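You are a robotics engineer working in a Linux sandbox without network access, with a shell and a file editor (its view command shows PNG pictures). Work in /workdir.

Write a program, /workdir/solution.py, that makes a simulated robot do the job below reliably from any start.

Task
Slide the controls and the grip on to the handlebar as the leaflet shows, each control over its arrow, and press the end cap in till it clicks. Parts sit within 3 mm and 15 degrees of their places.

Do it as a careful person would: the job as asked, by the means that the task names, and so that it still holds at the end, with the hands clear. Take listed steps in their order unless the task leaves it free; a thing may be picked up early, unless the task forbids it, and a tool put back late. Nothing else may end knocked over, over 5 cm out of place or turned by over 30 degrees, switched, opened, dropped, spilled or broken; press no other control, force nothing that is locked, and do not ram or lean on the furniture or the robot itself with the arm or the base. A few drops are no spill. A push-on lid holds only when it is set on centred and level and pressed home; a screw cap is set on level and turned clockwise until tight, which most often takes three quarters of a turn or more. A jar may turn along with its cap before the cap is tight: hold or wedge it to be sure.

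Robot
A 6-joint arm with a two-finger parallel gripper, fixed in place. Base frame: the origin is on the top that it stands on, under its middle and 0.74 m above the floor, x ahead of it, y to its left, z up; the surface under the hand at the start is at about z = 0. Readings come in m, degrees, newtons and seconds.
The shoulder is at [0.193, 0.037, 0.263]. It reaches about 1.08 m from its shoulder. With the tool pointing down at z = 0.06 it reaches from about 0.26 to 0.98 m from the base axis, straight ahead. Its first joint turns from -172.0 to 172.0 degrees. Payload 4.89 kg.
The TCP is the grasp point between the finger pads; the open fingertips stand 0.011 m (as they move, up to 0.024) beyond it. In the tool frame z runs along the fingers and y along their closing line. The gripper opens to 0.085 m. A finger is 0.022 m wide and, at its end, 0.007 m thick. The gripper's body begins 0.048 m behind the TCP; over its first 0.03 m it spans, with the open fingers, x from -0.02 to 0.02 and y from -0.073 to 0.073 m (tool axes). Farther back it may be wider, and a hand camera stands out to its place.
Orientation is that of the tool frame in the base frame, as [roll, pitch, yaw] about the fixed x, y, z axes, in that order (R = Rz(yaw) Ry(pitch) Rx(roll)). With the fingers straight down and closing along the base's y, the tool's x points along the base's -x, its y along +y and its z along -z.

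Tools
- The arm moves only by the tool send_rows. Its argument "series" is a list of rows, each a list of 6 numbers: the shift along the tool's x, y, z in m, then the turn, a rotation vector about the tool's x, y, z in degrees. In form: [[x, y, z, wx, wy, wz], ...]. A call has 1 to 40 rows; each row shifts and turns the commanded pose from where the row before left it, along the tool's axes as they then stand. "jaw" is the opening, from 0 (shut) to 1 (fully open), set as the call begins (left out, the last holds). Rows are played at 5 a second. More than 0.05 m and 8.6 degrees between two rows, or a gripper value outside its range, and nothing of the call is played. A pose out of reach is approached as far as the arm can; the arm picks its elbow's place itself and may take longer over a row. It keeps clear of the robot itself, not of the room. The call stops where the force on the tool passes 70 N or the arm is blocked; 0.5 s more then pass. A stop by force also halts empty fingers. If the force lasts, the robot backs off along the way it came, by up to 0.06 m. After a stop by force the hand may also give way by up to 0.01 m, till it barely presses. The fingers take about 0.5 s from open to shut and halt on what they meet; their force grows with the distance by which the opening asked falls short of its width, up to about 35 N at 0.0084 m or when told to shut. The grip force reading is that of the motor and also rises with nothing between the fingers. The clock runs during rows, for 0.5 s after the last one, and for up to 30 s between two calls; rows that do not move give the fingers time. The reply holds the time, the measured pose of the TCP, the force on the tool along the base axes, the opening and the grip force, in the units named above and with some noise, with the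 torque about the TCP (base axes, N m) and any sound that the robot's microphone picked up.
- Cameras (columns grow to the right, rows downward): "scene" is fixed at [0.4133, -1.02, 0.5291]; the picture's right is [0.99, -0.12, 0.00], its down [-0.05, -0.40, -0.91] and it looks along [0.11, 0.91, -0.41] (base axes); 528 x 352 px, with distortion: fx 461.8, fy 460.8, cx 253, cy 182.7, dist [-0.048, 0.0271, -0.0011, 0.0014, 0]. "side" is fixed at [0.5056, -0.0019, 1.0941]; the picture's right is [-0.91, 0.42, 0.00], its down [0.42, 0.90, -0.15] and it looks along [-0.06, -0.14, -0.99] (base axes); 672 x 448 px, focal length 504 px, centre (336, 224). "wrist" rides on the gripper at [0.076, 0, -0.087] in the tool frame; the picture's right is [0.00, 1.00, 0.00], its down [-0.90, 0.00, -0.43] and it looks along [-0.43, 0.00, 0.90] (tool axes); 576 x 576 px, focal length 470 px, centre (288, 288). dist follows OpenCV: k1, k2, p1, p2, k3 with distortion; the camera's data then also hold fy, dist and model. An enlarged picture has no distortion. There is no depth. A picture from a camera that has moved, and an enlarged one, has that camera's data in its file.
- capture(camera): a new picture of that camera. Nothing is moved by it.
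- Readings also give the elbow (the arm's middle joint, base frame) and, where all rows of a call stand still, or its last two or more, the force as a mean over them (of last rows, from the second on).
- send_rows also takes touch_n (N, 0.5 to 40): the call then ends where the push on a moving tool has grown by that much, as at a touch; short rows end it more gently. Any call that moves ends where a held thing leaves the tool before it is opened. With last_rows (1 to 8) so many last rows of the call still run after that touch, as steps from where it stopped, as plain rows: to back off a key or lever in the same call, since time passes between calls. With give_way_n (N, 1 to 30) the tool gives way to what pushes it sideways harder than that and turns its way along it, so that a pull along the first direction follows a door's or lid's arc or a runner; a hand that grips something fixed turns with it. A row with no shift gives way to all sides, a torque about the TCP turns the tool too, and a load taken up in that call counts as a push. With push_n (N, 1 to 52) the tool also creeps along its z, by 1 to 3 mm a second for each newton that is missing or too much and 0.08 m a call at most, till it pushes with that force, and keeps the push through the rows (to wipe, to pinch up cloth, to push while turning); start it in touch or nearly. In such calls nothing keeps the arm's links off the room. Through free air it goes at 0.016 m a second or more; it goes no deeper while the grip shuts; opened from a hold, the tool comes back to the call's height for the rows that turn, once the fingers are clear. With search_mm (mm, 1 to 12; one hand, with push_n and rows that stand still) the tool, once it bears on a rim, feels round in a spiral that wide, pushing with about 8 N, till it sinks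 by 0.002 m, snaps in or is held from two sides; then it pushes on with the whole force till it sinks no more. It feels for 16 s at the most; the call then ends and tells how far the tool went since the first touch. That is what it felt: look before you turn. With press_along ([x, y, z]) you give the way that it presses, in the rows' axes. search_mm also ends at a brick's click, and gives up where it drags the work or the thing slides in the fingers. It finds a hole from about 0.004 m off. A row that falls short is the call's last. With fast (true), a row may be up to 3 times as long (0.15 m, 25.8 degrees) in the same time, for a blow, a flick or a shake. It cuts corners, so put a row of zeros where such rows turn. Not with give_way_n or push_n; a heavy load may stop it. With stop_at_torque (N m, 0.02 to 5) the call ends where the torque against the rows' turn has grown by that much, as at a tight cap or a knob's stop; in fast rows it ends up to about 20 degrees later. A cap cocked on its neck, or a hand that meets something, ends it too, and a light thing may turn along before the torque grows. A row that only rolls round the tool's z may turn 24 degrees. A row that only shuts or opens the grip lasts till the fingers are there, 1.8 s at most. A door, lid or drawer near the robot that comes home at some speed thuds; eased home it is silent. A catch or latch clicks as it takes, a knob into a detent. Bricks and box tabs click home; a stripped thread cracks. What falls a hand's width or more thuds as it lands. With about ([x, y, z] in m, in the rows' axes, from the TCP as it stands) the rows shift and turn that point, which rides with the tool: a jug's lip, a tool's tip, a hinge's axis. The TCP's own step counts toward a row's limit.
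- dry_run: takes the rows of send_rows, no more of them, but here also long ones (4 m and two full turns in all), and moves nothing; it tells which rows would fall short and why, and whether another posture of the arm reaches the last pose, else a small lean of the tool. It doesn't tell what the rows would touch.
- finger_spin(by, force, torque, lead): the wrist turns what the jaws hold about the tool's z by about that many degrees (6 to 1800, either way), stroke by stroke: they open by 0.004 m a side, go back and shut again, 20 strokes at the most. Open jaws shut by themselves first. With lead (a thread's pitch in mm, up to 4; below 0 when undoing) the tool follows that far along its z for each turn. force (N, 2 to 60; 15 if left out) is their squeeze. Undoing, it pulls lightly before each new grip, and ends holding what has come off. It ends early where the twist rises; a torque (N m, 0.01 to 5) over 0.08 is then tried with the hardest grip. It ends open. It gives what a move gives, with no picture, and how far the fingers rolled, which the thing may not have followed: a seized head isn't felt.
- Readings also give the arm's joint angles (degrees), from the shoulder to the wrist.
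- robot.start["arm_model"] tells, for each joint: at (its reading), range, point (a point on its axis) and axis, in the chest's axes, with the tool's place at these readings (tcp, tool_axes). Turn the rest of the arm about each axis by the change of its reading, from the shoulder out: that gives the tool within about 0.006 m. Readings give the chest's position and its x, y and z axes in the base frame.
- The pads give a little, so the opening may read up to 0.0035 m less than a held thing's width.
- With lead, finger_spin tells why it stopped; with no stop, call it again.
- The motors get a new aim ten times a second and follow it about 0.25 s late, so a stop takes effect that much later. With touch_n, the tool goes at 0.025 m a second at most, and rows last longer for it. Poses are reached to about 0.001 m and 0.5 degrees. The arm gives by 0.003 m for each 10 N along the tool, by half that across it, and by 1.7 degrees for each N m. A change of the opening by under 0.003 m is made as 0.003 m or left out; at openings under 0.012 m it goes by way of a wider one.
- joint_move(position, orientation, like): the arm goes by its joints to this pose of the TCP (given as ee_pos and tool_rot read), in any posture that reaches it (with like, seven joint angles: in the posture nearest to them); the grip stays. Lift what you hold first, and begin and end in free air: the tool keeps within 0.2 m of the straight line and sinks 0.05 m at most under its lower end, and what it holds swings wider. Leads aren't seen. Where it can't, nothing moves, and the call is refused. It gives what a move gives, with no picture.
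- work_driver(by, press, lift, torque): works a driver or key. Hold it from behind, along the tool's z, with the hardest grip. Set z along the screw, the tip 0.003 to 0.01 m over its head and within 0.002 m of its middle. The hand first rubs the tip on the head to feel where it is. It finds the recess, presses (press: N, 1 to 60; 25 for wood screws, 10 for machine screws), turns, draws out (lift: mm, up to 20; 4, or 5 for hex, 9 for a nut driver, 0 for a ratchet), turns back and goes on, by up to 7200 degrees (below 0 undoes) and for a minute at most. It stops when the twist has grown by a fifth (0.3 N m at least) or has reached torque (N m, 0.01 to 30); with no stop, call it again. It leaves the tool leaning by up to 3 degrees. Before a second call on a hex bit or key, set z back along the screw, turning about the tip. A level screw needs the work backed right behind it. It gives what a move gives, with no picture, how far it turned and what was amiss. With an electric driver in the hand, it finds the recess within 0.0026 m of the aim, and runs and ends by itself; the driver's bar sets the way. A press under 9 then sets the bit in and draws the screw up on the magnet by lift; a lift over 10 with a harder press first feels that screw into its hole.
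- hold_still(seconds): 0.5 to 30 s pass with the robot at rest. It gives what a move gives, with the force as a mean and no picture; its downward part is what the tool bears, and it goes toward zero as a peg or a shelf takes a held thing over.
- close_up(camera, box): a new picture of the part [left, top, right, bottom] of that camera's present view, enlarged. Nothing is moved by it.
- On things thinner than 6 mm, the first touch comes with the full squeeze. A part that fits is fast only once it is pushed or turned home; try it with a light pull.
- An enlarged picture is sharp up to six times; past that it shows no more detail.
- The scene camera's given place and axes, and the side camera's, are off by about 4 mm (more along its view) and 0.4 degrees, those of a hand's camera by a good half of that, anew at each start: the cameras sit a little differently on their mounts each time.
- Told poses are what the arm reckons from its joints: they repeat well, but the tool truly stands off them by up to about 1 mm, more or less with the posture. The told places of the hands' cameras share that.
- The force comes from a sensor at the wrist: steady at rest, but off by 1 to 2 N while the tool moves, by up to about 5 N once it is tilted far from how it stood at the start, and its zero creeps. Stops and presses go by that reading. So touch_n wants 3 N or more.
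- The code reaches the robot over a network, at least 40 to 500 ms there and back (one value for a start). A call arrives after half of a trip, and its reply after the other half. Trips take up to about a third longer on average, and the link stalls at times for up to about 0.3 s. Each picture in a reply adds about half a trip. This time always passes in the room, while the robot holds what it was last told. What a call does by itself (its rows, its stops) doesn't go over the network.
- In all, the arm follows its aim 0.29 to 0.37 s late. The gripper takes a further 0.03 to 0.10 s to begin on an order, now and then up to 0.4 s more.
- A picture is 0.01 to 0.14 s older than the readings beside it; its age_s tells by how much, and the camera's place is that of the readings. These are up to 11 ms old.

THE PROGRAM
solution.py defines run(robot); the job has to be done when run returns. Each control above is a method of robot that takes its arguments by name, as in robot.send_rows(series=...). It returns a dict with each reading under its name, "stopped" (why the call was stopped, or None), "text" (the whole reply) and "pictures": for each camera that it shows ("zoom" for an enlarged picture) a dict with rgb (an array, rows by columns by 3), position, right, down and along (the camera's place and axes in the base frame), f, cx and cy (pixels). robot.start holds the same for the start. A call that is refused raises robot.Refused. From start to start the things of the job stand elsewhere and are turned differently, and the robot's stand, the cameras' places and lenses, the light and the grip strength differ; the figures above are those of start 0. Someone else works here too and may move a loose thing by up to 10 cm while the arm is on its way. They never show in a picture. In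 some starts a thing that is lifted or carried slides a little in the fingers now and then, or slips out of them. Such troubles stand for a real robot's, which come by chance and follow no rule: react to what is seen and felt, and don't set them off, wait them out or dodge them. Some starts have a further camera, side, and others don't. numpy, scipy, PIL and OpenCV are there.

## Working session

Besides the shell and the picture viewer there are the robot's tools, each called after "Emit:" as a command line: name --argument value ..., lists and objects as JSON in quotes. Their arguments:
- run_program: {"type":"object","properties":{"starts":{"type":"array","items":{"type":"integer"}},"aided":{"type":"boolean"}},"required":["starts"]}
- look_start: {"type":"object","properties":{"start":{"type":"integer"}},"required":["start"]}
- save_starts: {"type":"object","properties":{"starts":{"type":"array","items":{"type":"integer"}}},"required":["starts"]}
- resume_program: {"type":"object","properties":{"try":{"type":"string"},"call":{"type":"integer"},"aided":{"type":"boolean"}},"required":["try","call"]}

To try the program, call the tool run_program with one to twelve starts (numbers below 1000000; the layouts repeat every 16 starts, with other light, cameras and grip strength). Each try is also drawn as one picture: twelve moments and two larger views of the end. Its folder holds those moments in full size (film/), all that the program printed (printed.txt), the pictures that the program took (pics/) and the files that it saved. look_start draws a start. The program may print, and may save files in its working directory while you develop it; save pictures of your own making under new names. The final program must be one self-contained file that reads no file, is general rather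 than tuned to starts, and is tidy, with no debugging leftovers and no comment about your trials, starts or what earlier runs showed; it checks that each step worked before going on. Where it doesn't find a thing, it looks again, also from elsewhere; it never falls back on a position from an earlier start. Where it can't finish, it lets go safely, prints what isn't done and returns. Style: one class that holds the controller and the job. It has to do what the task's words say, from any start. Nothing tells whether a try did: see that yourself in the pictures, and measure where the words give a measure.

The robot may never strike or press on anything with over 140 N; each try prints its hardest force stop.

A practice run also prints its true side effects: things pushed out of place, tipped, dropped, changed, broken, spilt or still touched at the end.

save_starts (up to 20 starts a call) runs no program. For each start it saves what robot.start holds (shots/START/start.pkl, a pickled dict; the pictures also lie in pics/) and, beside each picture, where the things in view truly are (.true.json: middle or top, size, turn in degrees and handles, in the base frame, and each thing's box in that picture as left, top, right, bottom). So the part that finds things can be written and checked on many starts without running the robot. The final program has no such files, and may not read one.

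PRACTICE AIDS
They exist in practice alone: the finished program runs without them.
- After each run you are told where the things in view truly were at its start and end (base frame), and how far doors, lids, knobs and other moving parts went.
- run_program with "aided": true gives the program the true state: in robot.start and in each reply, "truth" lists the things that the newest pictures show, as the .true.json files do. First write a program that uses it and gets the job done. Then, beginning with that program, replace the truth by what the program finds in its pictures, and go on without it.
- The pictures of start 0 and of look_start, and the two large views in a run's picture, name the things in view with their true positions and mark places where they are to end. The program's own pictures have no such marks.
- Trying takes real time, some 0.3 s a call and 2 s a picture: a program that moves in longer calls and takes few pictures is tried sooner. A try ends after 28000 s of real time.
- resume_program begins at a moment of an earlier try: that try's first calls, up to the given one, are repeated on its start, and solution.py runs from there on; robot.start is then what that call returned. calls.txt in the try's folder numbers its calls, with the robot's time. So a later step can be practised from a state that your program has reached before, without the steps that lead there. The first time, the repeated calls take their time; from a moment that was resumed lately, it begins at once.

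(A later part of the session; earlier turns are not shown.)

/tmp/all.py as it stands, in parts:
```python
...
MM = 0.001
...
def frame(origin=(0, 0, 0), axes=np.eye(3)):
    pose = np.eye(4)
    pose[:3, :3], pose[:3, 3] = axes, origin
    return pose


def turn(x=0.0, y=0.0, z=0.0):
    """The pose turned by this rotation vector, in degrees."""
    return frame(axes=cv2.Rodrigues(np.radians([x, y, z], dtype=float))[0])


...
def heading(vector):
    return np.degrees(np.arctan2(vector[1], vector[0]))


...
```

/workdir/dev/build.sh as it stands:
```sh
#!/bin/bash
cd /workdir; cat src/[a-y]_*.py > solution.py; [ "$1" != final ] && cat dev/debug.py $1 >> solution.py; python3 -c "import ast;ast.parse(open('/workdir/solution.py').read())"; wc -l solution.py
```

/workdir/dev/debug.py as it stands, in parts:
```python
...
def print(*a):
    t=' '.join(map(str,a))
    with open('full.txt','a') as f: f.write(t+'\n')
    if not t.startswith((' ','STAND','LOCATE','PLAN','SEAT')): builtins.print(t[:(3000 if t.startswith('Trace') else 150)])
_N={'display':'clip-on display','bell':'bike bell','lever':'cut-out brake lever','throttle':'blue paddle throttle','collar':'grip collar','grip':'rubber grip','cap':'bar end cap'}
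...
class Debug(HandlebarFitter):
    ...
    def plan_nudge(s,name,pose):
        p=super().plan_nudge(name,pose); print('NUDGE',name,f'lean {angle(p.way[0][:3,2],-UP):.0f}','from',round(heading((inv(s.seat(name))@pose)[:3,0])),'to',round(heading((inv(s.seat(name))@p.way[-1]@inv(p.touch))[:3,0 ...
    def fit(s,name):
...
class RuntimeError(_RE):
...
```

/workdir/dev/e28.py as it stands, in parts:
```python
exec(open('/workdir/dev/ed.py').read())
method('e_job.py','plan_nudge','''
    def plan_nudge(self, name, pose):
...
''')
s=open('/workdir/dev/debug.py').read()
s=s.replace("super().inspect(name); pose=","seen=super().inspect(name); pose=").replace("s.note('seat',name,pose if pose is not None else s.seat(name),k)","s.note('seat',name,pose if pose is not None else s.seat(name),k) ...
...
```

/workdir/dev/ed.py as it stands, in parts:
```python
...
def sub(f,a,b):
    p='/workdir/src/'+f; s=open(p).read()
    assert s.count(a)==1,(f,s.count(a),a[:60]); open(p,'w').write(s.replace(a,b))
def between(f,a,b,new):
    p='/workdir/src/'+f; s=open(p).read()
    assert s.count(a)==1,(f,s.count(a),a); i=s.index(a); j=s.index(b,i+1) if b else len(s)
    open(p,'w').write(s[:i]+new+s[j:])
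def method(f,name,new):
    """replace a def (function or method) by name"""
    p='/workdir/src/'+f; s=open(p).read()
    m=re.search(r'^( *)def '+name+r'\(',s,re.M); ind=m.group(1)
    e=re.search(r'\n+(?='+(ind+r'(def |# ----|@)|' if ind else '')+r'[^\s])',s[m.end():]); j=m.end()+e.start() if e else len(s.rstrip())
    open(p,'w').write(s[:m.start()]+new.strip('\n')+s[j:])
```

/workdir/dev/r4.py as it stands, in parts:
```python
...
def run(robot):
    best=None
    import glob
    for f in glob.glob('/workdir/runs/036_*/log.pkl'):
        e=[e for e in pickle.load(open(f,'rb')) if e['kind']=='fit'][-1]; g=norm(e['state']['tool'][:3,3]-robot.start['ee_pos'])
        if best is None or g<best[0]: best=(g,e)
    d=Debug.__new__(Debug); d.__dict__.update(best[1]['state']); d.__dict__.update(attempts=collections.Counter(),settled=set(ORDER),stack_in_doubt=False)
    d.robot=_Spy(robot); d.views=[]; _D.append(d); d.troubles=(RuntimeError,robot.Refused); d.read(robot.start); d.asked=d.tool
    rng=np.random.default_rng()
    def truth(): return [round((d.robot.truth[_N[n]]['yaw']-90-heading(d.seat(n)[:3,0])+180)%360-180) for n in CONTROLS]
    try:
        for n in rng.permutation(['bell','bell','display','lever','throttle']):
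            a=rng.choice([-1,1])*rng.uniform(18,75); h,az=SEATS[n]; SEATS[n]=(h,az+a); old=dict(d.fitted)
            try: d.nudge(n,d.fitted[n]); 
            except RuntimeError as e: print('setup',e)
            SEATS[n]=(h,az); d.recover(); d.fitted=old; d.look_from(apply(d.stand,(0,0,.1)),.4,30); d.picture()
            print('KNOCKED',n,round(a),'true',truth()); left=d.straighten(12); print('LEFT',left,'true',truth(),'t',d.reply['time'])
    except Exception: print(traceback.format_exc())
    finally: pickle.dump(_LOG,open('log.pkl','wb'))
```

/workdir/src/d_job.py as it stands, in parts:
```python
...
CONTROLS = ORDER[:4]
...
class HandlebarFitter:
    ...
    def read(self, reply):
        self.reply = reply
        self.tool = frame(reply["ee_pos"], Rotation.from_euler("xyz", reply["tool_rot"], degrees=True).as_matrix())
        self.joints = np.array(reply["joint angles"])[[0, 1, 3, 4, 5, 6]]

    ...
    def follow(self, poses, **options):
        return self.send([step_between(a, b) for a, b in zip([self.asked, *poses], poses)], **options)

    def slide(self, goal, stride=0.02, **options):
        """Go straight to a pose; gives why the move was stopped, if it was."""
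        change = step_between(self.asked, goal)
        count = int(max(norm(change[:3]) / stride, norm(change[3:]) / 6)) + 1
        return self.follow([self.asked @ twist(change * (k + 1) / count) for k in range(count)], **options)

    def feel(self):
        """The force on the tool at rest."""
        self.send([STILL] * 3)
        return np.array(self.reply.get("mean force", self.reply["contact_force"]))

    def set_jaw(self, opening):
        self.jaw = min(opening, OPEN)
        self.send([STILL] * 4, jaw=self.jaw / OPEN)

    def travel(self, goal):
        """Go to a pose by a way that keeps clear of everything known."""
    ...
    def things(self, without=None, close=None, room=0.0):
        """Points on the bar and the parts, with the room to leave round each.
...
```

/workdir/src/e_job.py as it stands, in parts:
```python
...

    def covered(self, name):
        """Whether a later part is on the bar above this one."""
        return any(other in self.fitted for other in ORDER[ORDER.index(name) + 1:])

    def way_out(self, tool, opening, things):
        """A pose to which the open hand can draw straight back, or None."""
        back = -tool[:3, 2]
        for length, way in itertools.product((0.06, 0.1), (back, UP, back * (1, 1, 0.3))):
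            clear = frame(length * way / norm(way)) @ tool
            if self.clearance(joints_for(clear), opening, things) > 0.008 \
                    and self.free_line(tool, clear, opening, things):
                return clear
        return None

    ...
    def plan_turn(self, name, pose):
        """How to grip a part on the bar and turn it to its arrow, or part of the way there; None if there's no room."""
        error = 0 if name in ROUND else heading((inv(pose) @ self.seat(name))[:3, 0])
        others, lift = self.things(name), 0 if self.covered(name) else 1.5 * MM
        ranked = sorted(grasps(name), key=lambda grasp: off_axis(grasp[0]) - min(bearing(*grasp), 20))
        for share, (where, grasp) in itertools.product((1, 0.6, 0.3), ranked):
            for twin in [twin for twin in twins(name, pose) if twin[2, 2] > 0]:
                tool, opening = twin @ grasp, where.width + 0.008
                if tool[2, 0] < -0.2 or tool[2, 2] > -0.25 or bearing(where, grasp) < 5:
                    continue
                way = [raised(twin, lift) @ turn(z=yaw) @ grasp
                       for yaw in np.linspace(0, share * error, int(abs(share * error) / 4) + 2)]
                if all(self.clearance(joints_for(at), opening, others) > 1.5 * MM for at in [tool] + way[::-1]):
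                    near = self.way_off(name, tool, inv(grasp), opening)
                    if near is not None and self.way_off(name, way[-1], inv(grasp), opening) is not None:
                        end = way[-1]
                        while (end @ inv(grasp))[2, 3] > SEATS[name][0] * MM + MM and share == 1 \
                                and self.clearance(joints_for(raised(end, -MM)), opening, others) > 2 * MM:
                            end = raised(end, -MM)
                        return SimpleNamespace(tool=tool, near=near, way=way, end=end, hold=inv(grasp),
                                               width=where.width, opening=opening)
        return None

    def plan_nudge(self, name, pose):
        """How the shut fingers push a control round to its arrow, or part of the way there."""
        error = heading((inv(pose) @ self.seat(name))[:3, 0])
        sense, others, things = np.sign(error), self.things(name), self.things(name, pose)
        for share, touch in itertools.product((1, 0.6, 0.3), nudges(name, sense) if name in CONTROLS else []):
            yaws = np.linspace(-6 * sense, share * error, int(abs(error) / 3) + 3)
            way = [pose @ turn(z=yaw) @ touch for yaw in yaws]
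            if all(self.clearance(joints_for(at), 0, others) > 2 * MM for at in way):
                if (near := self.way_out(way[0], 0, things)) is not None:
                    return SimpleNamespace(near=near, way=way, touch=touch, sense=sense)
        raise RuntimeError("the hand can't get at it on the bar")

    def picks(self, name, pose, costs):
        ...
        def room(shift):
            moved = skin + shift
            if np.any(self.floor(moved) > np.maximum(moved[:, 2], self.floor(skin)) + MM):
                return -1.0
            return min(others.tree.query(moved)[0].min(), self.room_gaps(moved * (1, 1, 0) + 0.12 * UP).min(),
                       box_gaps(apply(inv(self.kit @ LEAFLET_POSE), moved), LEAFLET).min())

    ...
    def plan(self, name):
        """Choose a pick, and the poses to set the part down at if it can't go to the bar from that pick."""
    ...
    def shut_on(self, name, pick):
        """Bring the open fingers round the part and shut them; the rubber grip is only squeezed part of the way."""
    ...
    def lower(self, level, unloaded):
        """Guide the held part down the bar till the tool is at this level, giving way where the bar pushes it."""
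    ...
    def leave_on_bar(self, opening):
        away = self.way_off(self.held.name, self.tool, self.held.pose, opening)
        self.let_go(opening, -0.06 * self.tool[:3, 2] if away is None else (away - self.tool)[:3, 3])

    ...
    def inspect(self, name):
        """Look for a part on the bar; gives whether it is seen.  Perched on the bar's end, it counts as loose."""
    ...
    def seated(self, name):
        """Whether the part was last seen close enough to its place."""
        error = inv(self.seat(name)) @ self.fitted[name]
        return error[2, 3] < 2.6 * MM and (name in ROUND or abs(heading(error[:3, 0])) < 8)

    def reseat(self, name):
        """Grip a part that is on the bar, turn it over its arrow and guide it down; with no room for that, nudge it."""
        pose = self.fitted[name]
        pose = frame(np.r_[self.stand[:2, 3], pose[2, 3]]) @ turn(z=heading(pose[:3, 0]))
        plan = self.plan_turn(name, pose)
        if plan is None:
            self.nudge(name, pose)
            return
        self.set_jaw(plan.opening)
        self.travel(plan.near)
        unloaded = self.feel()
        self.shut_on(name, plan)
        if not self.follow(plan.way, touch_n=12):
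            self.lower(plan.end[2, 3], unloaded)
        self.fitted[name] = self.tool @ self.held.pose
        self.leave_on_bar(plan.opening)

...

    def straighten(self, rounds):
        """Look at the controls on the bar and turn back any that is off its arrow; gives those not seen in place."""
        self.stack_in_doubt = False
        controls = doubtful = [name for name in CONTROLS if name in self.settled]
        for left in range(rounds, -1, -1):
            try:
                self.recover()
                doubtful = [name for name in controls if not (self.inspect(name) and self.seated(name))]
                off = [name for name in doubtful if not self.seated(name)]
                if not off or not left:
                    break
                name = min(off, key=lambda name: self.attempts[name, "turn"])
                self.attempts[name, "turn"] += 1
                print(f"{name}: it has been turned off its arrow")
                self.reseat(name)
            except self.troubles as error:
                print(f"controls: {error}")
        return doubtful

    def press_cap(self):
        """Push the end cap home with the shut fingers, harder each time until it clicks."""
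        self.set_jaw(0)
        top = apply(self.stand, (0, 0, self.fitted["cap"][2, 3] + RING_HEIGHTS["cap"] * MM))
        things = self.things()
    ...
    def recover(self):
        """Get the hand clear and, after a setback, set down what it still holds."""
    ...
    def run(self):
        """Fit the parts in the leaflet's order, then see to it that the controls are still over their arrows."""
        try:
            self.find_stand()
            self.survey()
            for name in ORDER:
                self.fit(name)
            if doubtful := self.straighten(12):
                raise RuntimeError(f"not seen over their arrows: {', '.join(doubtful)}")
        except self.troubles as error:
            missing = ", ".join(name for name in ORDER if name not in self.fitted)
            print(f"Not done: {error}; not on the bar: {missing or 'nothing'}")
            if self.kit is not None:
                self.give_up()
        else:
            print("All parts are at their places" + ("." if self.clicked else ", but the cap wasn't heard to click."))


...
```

```bash
cd /workdir; cat > dev/e29.py <<'E'
exec(open('/workdir/dev/ed.py').read())
sub('e_job.py','''        others, lift = self.things(name), 0 if self.covered(name) else 1.5 * MM
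''','''        others, lift = self.things(name), MM if name in self.settled else 1.5 * MM
''')
between('e_job.py','    def covered(self, name):','    def way_out','')
sub('e_job.py','''                    return SimpleNamespace(near=near, way=way, touch=touch, sense=sense)
        raise RuntimeError("the hand can't get at it on the bar")
''','''                    return SimpleNamespace(near=near, way=way, touch=touch, sense=sense)
        return None
''')
sub('e_job.py','''"""How the shut fingers push a control round to its arrow, or part of the way there."""''','''"""How the shut fingers push a control round towards its arrow; None if there's no room."""''')
sub('e_job.py','''"""How to grip a part on the bar and turn it to its arrow, or part of the way there; None if there's no room."""''','''"""How to grip a part on the bar and turn it towards its arrow; None if there's no room."""''')
between('e_job.py','    def reseat(self, name):','    def straighten','''    def reseat(self, name, nudge_first=False):
        """Bring a part that is on the bar to its place, by gripping it or by nudging it as there is room."""
        pose = self.fitted[name]
        pose = frame(np.r_[self.stand[:2, 3], pose[2, 3]]) @ turn(z=heading(pose[:3, 0]))
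        means = [(self.plan_turn, self.grip_and_turn), (self.plan_nudge, self.nudge)]
        for planner, act in reversed(means) if nudge_first else means:
            if plan := planner(name, pose):
                act(name, plan)
                return
        raise RuntimeError("the hand can't get at it on the bar")

    def grip_and_turn(self, name, plan):
        """Lift a part off the one below, turn it and guide it down again."""
        self.set_jaw(plan.opening)
        self.travel(plan.near)
        unloaded = self.feel()
        self.shut_on(name, plan)
        if not self.follow(plan.way, touch_n=12):
            self.lower(plan.end[2, 3], unloaded)
        self.fitted[name] = self.tool @ self.held.pose
        self.leave_on_bar(plan.opening)

    def nudge(self, name, plan):
        """Push a control round on the bar with the shut fingers."""
        self.set_jaw(0)
        self.travel(plan.near)
        if self.slide(plan.way[0], 0.004, touch_n=5):
            self.slide(plan.near)
            raise RuntimeError("the fingers met something")
        self.follow(plan.way[1:], touch_n=8)
        self.fitted[name] = self.tool @ inv(plan.touch)
        self.slide(self.fitted[name] @ turn(z=-4 * plan.sense) @ plan.touch)

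''')
method('e_job.py','straighten','''
    def straighten(self, rounds):
        """Look at the controls on the bar and turn back any that is off its arrow; gives those not seen in place.

        A control takes those above it along as it turns, so the lowest comes first.
        """
        self.stack_in_doubt, turns = False, collections.Counter()
        controls = doubtful = [name for name in CONTROLS if name in self.settled]
        for left in range(rounds, -1, -1):
            try:
                self.recover()
                doubtful = [name for name in controls if not (self.inspect(name) and self.seated(name))]
                off = [name for name in doubtful if not self.seated(name)]
                if not off or not left:
                    break
                name = min(off, key=lambda name: turns[name] // 3)
                turns[name] += 1
                print(f"{name}: it has been turned off its arrow")
                self.reseat(name, nudge_first=turns[name] % 3 > 0)
            except self.troubles as error:
                print(f"controls: {error}")
        return doubtful
''')
sub('e_job.py','self.straighten(12)','self.straighten(18)')
s=open('/workdir/dev/debug.py').read()
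s=s.replace("p=super().plan_nudge(name,pose); print(","p=super().plan_nudge(name,pose); p and print(").replace("'PLAN','SEAT')","'PLAN','SEAT','TURN','NUDGE')")
open('/workdir/dev/debug.py','w').write(s)
s=open('/workdir/dev/r4.py').read()
s=s.replace("d.nudge(n,d.fitted[n]);","d.reseat(n,True)").replace("straighten(12)","straighten(18)").replace("['bell','bell','display','lever','throttle']","['bell','bell','display','lever','throttle','throttle']")
open('/workdir/dev/r4.py','w').write(s)
E
python3 dev/e29.py; grep -n covered src/*.py | grep self; bash dev/build.sh dev/r4.py
```

```text
src/e_job.py:484:        covered = grown(draw(hand_at(round(self.held.width, 3)).shape, np.eye(4), view, size)[0]
2075 solution.py
```

Emit:
resume_program --try "036_start45" --call 680 --aided true

```text
start 45: the program ran to its end; ended at 3064 s after 442 calls; force stops 0; side effects: none; picture: runs/040_start45/film.png
truly, at the start (base frame, m): clip-on display middle [0.621, -0.261, 0.026], turned -80.0 degrees; bike bell middle [0.419, -0.166, 0.013], turned -1.0 degrees; cut-out brake lever middle [0.705, -0.41, 0.073], turned 144.0 degrees; blue paddle throttle middle [0.178, -0.199, 0.018], turned -110.0 degrees; grip collar middle [0.6, -0.364, 0.014], turned -29.0 degrees; rubber grip middle [0.185, -0.349, 0.054], turned -15.0 degrees; bar end cap middle [0.357, -0.529, 0.012], turned 121.0 degrees; handlebar stand middle [0.44, -0.335, 0.118], turned -180.0 degrees; handlebar kit board middle [0.44, -0.325, 0.004], turned -180.0 degrees
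truly, at the end (base frame, m): clip-on display middle [0.44, -0.328, 0.066], turned -177.0 degrees; bike bell middle [0.458, -0.335, 0.082], turned 91.0 degrees; cut-out brake lever middle [0.444, -0.36, 0.147], turned 3.0 degrees; blue paddle throttle middle [0.425, -0.337, 0.114], turned -87.0 degrees; grip collar middle [0.441, -0.336, 0.13], turned -21.0 degrees; rubber grip middle [0.441, -0.336, 0.18], turned -70.0 degrees; bar end cap middle [0.441, -0.336, 0.224], turned -14.0 degrees; handlebar stand middle [0.441, -0.336, 0.118], turned -180.0 degrees; handlebar kit board middle [0.44, -0.325, 0.004], turned -180.0 degrees; handlebar leaflet middle [0.737, -0.578, 0.133], turned -179.0 degrees
KNOCKED bell -50 true [-1, -46, -44, -42]
bell: it has been turned off its arrow
LEFT [] true [2, -3, 0, 0] t 1827.8
KNOCKED bell -58 true [-1, -57, -49, -49]
bell: it has been turned off its arrow
lever: it has been turned off its arrow
LEFT [] true [1, -3, -1, -6] t 2120.0
KNOCKED throttle -24 true [1, -3, -1, -21]
throttle: it has been turned off its arrow
LEFT [] true [1, -3, 0, 3] t 2289.2
KNOCKED throttle 51 true [1, -2, 1, 50]
throttle: it has been turned off its arrow
LEFT [] true [1, -3, 0, 0] t 2461.3
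KNOCKED display 47 true [43, 32, 34, 34]
display: it has been turned off its arrow
LEFT [] true [3, 2, 4, 4] t 2677.5
KNOCKED lever 61 true [4, 28, 62, 48]
bell: it has been turned off its arrow
lever: it has been turned off its arrow
throttle: it has been turned off its arrow
LEFT [] true [3, 1, 3, 3] t 3063.6
```

Emit:
resume_program --try "036_start44" --call 719 --aided true

```text
start 44: the program ran to its end; ended at 3371 s after 386 calls; force stops 0; side effects: none; picture: runs/041_start44/film.png
truly, at the start (base frame, m): clip-on display middle [0.257, -0.188, 0.024], turned 119.0 degrees; bike bell middle [0.196, -0.657, 0.022], turned 171.0 degrees; cut-out brake lever middle [0.289, -0.268, 0.073], turned 76.0 degrees; blue paddle throttle middle [0.139, -0.819, 0.011], turned 48.0 degrees; grip collar middle [0.41, -0.509, 0.01], turned -52.0 degrees; rubber grip middle [0.359, -0.777, 0.054], turned -147.0 degrees; bar end cap middle [0.428, -0.725, 0.012], turned -171.0 degrees; handlebar stand middle [0.285, -0.51, 0.118], turned -90.0 degrees; handlebar kit board middle [0.275, -0.51, 0.005], turned -90.0 degrees
truly, at the end (base frame, m): clip-on display middle [0.277, -0.51, 0.066], turned -92.0 degrees; bike bell middle [0.285, -0.492, 0.082], turned 178.0 degrees; cut-out brake lever middle [0.309, -0.507, 0.147], turned 92.0 degrees; blue paddle throttle middle [0.284, -0.525, 0.114], turned 0.0 degrees; grip collar middle [0.285, -0.51, 0.13], turned -164.0 degrees; rubber grip middle [0.285, -0.51, 0.18], turned 117.0 degrees; bar end cap middle [0.285, -0.51, 0.224], turned -65.0 degrees; handlebar stand middle [0.285, -0.51, 0.118], turned -90.0 degrees; handlebar kit board middle [0.275, -0.51, 0.005], turned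 -90.0 degrees; handlebar leaflet middle [0.521, -0.252, 0.133], turned -88.0 degrees
KNOCKED bell 22 true [1, 20, 21, 24]
bell: it has been turned off its arrow
bell: it has been turned off its arrow
bell: it has been turned off its arrow
throttle: it has been turned off its arrow
LEFT [] true [1, 3, 3, -1] t 2462.0
KNOCKED bell -51 true [-3, -44, -42, -46]
bell: it has been turned off its arrow
LEFT [] true [-2, -1, -2, -5] t 2697.7
KNOCKED throttle -52 true [-2, -2, -6, -53]
throttle: it has been turned off its arrow
LEFT [] true [-2, -1, -2, 0] t 2887.9
KNOCKED lever -24 true [-2, -4, -25, -22]
lever: it has been turned off its arrow
LEFT [] true [-2, -2, 3, 5] t 3098.0
setup there is no free way for the arm
KNOCKED display 54 true [-2, -2, 3, 5]
LEFT [] true [-2, -2, 3, 5] t 3171.4
KNOCKED throttle 68 true [-2, -2, 4, 67]
throttle: it has been turned off its arrow
LEFT [] true [-2, -2, 2, 0] t 3370.0
```

```bash
cd /workdir; grep -A10 -E '^(NUDGE|TURN) bell' runs/041_start44/full.txt | grep -v SEAT | sed -n 11,45p | cut -c1-150; grep 'SEAT bell' runs/041_start44/full.txt | head -4 | cut -c1-200; bash dev/build.sh
```

```text
    #10 t1976 n13  p[207.7, -428.3, 203.6] F[0.9, -0.2, -0.3] w85.3   
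--
NUDGE bell lean 45 from 18 to 0
    #42 t2085 n4 {'jaw': 0.0} p[365.7, -433.1, 252.3] F[-0.6, 0.3, -2.1] w0.0   
    #43 t2093 n31  p[248.3, -426.6, 135.1] F[-0.7, -0.1, -2.7] w0.0   
    #44 t2097 n16 {'touch_n': 5.0} p[237.1, -468.2, 92.4] F[-0.9, 0.2, -2.6] w0.0   
    #45 t2100 n8 {'touch_n': 8.0} p[258.2, -452.5, 91.6] F[-2.4, -0.2, -3.0] w0.0   
    #46 t2101 n1  p[254.7, -454.8, 92.2] F[-1.1, -0.6, -2.8] w0.0   
    #47 t2114 n24 {'touch_n': 8.0} p[193.7, -395.0, 175.1] F[-1.8, -0.5, -3.2] w0.0   
    #48 t2119 n18  p[207.0, -426.9, 202.7] F[1.0, 0.3, -0.3] w0.0   
    #49 t2121 n4 {'jaw': 1.0} p[206.9, -426.9, 202.6] F[1.1, 0.4, -0.4] w85.3   
    #51 t2126 n13  p[201.2, -585.5, 202.7] F[-0.2, 0.1, 2.4] w85.3   
--
NUDGE bell lean 45 from 10 to 0
    #69 t2185 n4 {'jaw': 0.0} p[365.8, -433.2, 252.2] F[-0.8, -0.7, -2.0] w0.0   
    #70 t2191 n21  p[236.2, -468.2, 151.8] F[0.9, 0.4, -1.0] w0.0   
    #71 t2195 n16 {'touch_n': 5.0} p[237.0, -468.9, 92.9] F[1.4, 0.2, 0.0] w0.0   
    #72 t2197 n5 {'touch_n': 8.0} p[250.4, -457.4, 92.1] F[0.2, 0.3, -1.5] w0.0   
    #73 t2198 n1  p[247.1, -461.1, 92.9] F[0.5, 0.4, -2.0] w0.0   
    #74 t2210 n25 {'touch_n': 8.0} p[187.5, -523.2, 177.5] F[0.8, 0.2, -2.2] w0.0   
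    #75 t2219 n25  p[207.9, -429.1, 202.9] F[1.3, -0.1, -1.0] w0.0   
    #76 t2222 n4 {'jaw': 1.0} p[207.9, -429.1, 202.7] F[1.1, 0.2, -0.7] w85.3   
    #78 t2226 n13  p[202.6, -587.3, 203.2] F[0.3, 0.4, 2.5] w85.3   
--
NUDGE bell lean 45 from 9 to 0
    #96 t2294 n4 {'jaw': 0.0} p[366.2, -433.0, 252.2] F[-0.7, -0.3, -2.1] w0.0   
    #97 t2302 n31  p[246.9, -423.4, 134.2] F[0.2, -0.1, -2.0] w0.0   
    #98 t2306 n15 {'touch_n': 5.0} p[243.3, -465.9, 92.3] F[0.1, -0.2, -2.7] w0.0   
    #99 t2307 n4 {'touch_n': 8.0} p[255.8, -457.1, 92.2] F[-1.0, -0.4, -3.5] w0.0   
    #100 t2309 n1  p[252.8, -459.9, 92.0] F[-0.6, -0.4, -3.1] w0.0   
    #101 t2321 n24 {'touch_n': 8.0} p[168.2, -460.3, 177.1] F[-0.1, 0.5, -3.4] w0.0   
    #102 t2326 n20  p[207.1, -427.5, 204.1] F[1.4, 0.1, 0.0] w0.0   
    #103 t2329 n4 {'jaw': 1.0} p[207.1, -427.6, 204.1] F[1.2, 0.3, 0.0] w85.3   
    #105 t2333 n13  p[202.1, -586.3, 204.1] F[0.1, 0.4, 2.6] w85.3   
--
SEAT bell shares [0.0, 0.86, 0.86, 0.04, 0.11, 0.09] [-2.0, 1.4, 1.3] yaw 18.4 up [-2.2, 0.5] tilt 2.2 TRUE [285.2, -510.9] z[69.0, 95.0] yaw 110.0 tilt 0 (34s)
SEAT bell shares [0.77] [-0.6, -2.8, 0.7] yaw 10.1 up [-1.7, 0.3] tilt 1.7 TRUE [284.9, -510.9] z[69.0, 95.0] yaw 96.0 tilt 0 (11s)
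SEAT bell shares [0.82] [-0.8, -2.4, 1.1] yaw 8.6 up [-2.0, 0.8] tilt 2.1 TRUE [285.6, -509.9] z[69.0, 95.0] yaw 95.0 tilt 0 (18s)
SEAT bell shares [0.87] [-0.7, -1.8, 1.0] yaw 6.3 up [-1.9, 0.6] tilt 2.0 TRUE [285.3, -510.0] z[69.0, 95.0] yaw 94.0 tilt 0 (15s)
2055 solution.py
```

Emit:
run_program --starts '[53,46]' --aided true

```text
start 53: the program ran to its end; ended at 871 s after 410 calls; force stops 0; side effects: none; picture: runs/042_start53/film.png
truly, at the start (base frame, m): clip-on display middle [0.379, 0.007, 0.026], turned -20.0 degrees; bike bell middle [0.57, -0.301, 0.017], turned 40.0 degrees; cut-out brake lever middle [0.33, 0.103, 0.073], turned 153.0 degrees; blue paddle throttle middle [0.657, -0.268, 0.02], turned -30.0 degrees; grip collar middle [0.419, 0.066, 0.014], turned -118.0 degrees; rubber grip middle [0.799, -0.303, 0.016], turned 44.0 degrees; bar end cap middle [0.677, -0.173, 0.021], turned 36.0 degrees; handlebar stand middle [0.527, -0.053, 0.118], turned -45.0 degrees
truly, at the end (base frame, m): clip-on display middle [0.522, -0.059, 0.066], turned -45.0 degrees; bike bell middle [0.514, -0.041, 0.082], turned -135.0 degrees; cut-out brake lever middle [0.543, -0.034, 0.147], turned 134.0 degrees; blue paddle throttle middle [0.538, -0.063, 0.114], turned 50.0 degrees; grip collar middle [0.527, -0.053, 0.13], turned 78.0 degrees; rubber grip middle [0.527, -0.053, 0.18], turned -92.0 degrees; bar end cap middle [0.527, -0.053, 0.225], turned 12.0 degrees; handlebar stand middle [0.527, -0.053, 0.118], turned -45.0 degrees; handlebar kit board middle [0.52, -0.06, 0.005], turned -45.0 degrees; handlebar leaflet middle [0.524, 0.289, 0.133], turned -44.0 degrees
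grip: its outline in the fingers doesn't fit
All parts are at their places.
END real 1428 cpu 109 calls 410 pictures 118 sim 870.5

start 46: the program ran to its end; ended at 706 s after 291 calls; force stops 0; side effects: none; picture: runs/042_start46/film.png
truly, at the start (base frame, m): clip-on display middle [0.409, -0.019, 0.026], turned -138.0 degrees; bike bell middle [0.429, -0.136, 0.022], turned 44.0 degrees; cut-out brake lever middle [0.383, 0.085, 0.073], turned 51.0 degrees; blue paddle throttle middle [0.827, -0.432, 0.011], turned 88.0 degrees; grip collar middle [0.558, 0.04, 0.014], turned -68.0 degrees; rubber grip middle [0.679, -0.238, 0.054], turned 85.0 degrees; bar end cap middle [0.827, -0.154, 0.012], turned -56.0 degrees; handlebar leaflet middle [0.554, 0.254, 0.133], turned -41.0 degrees
truly, at the end (base frame, m): clip-on display middle [0.593, -0.129, 0.066], turned -46.0 degrees; bike bell middle [0.586, -0.111, 0.082], turned -137.0 degrees; cut-out brake lever middle [0.614, -0.105, 0.147], turned 135.0 degrees; blue paddle throttle middle [0.609, -0.135, 0.114], turned 46.0 degrees; grip collar middle [0.598, -0.124, 0.13], turned 12.0 degrees; rubber grip middle [0.598, -0.124, 0.18], turned 67.0 degrees; bar end cap middle [0.598, -0.124, 0.224], turned 156.0 degrees; handlebar stand middle [0.598, -0.124, 0.118], turned -45.0 degrees; handlebar kit board middle [0.591, -0.131, 0.005], turned -45.0 degrees; handlebar leaflet middle [0.554, 0.254, 0.133], turned -41.0 degrees
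All parts are at their places.
END real 1128 cpu 93 calls 291 pictures 87 sim 705.3
```

```bash
cd /workdir; ls; ls runs | tail -20; wc -l src/*.py; cat dev/build.sh
```

```text
dev
pics
runs
shots
solution.py
src
start0
035_start44
035_start45
036_start42
036_start43
036_start44
036_start45
037_start46
037_start47
037_start48
037_start49
037_start50
037_start51
037_start52
037_start53
038_start45
039_start43
040_start45
041_start44
042_start46
042_start53
   201 src/a_geom.py
   327 src/b_vision.py
   221 src/c_arm.py
   401 src/d_job.py
   791 src/e_job.py
  1941 total
#!/bin/bash
cd /workdir; cat src/[a-y]_*.py > solution.py; [ "$1" != final ] && cat dev/debug.py $1 >> solution.py; python3 -c "import ast;ast.parse(open('/workdir/solution.py').read())"; wc -l solution.py
```

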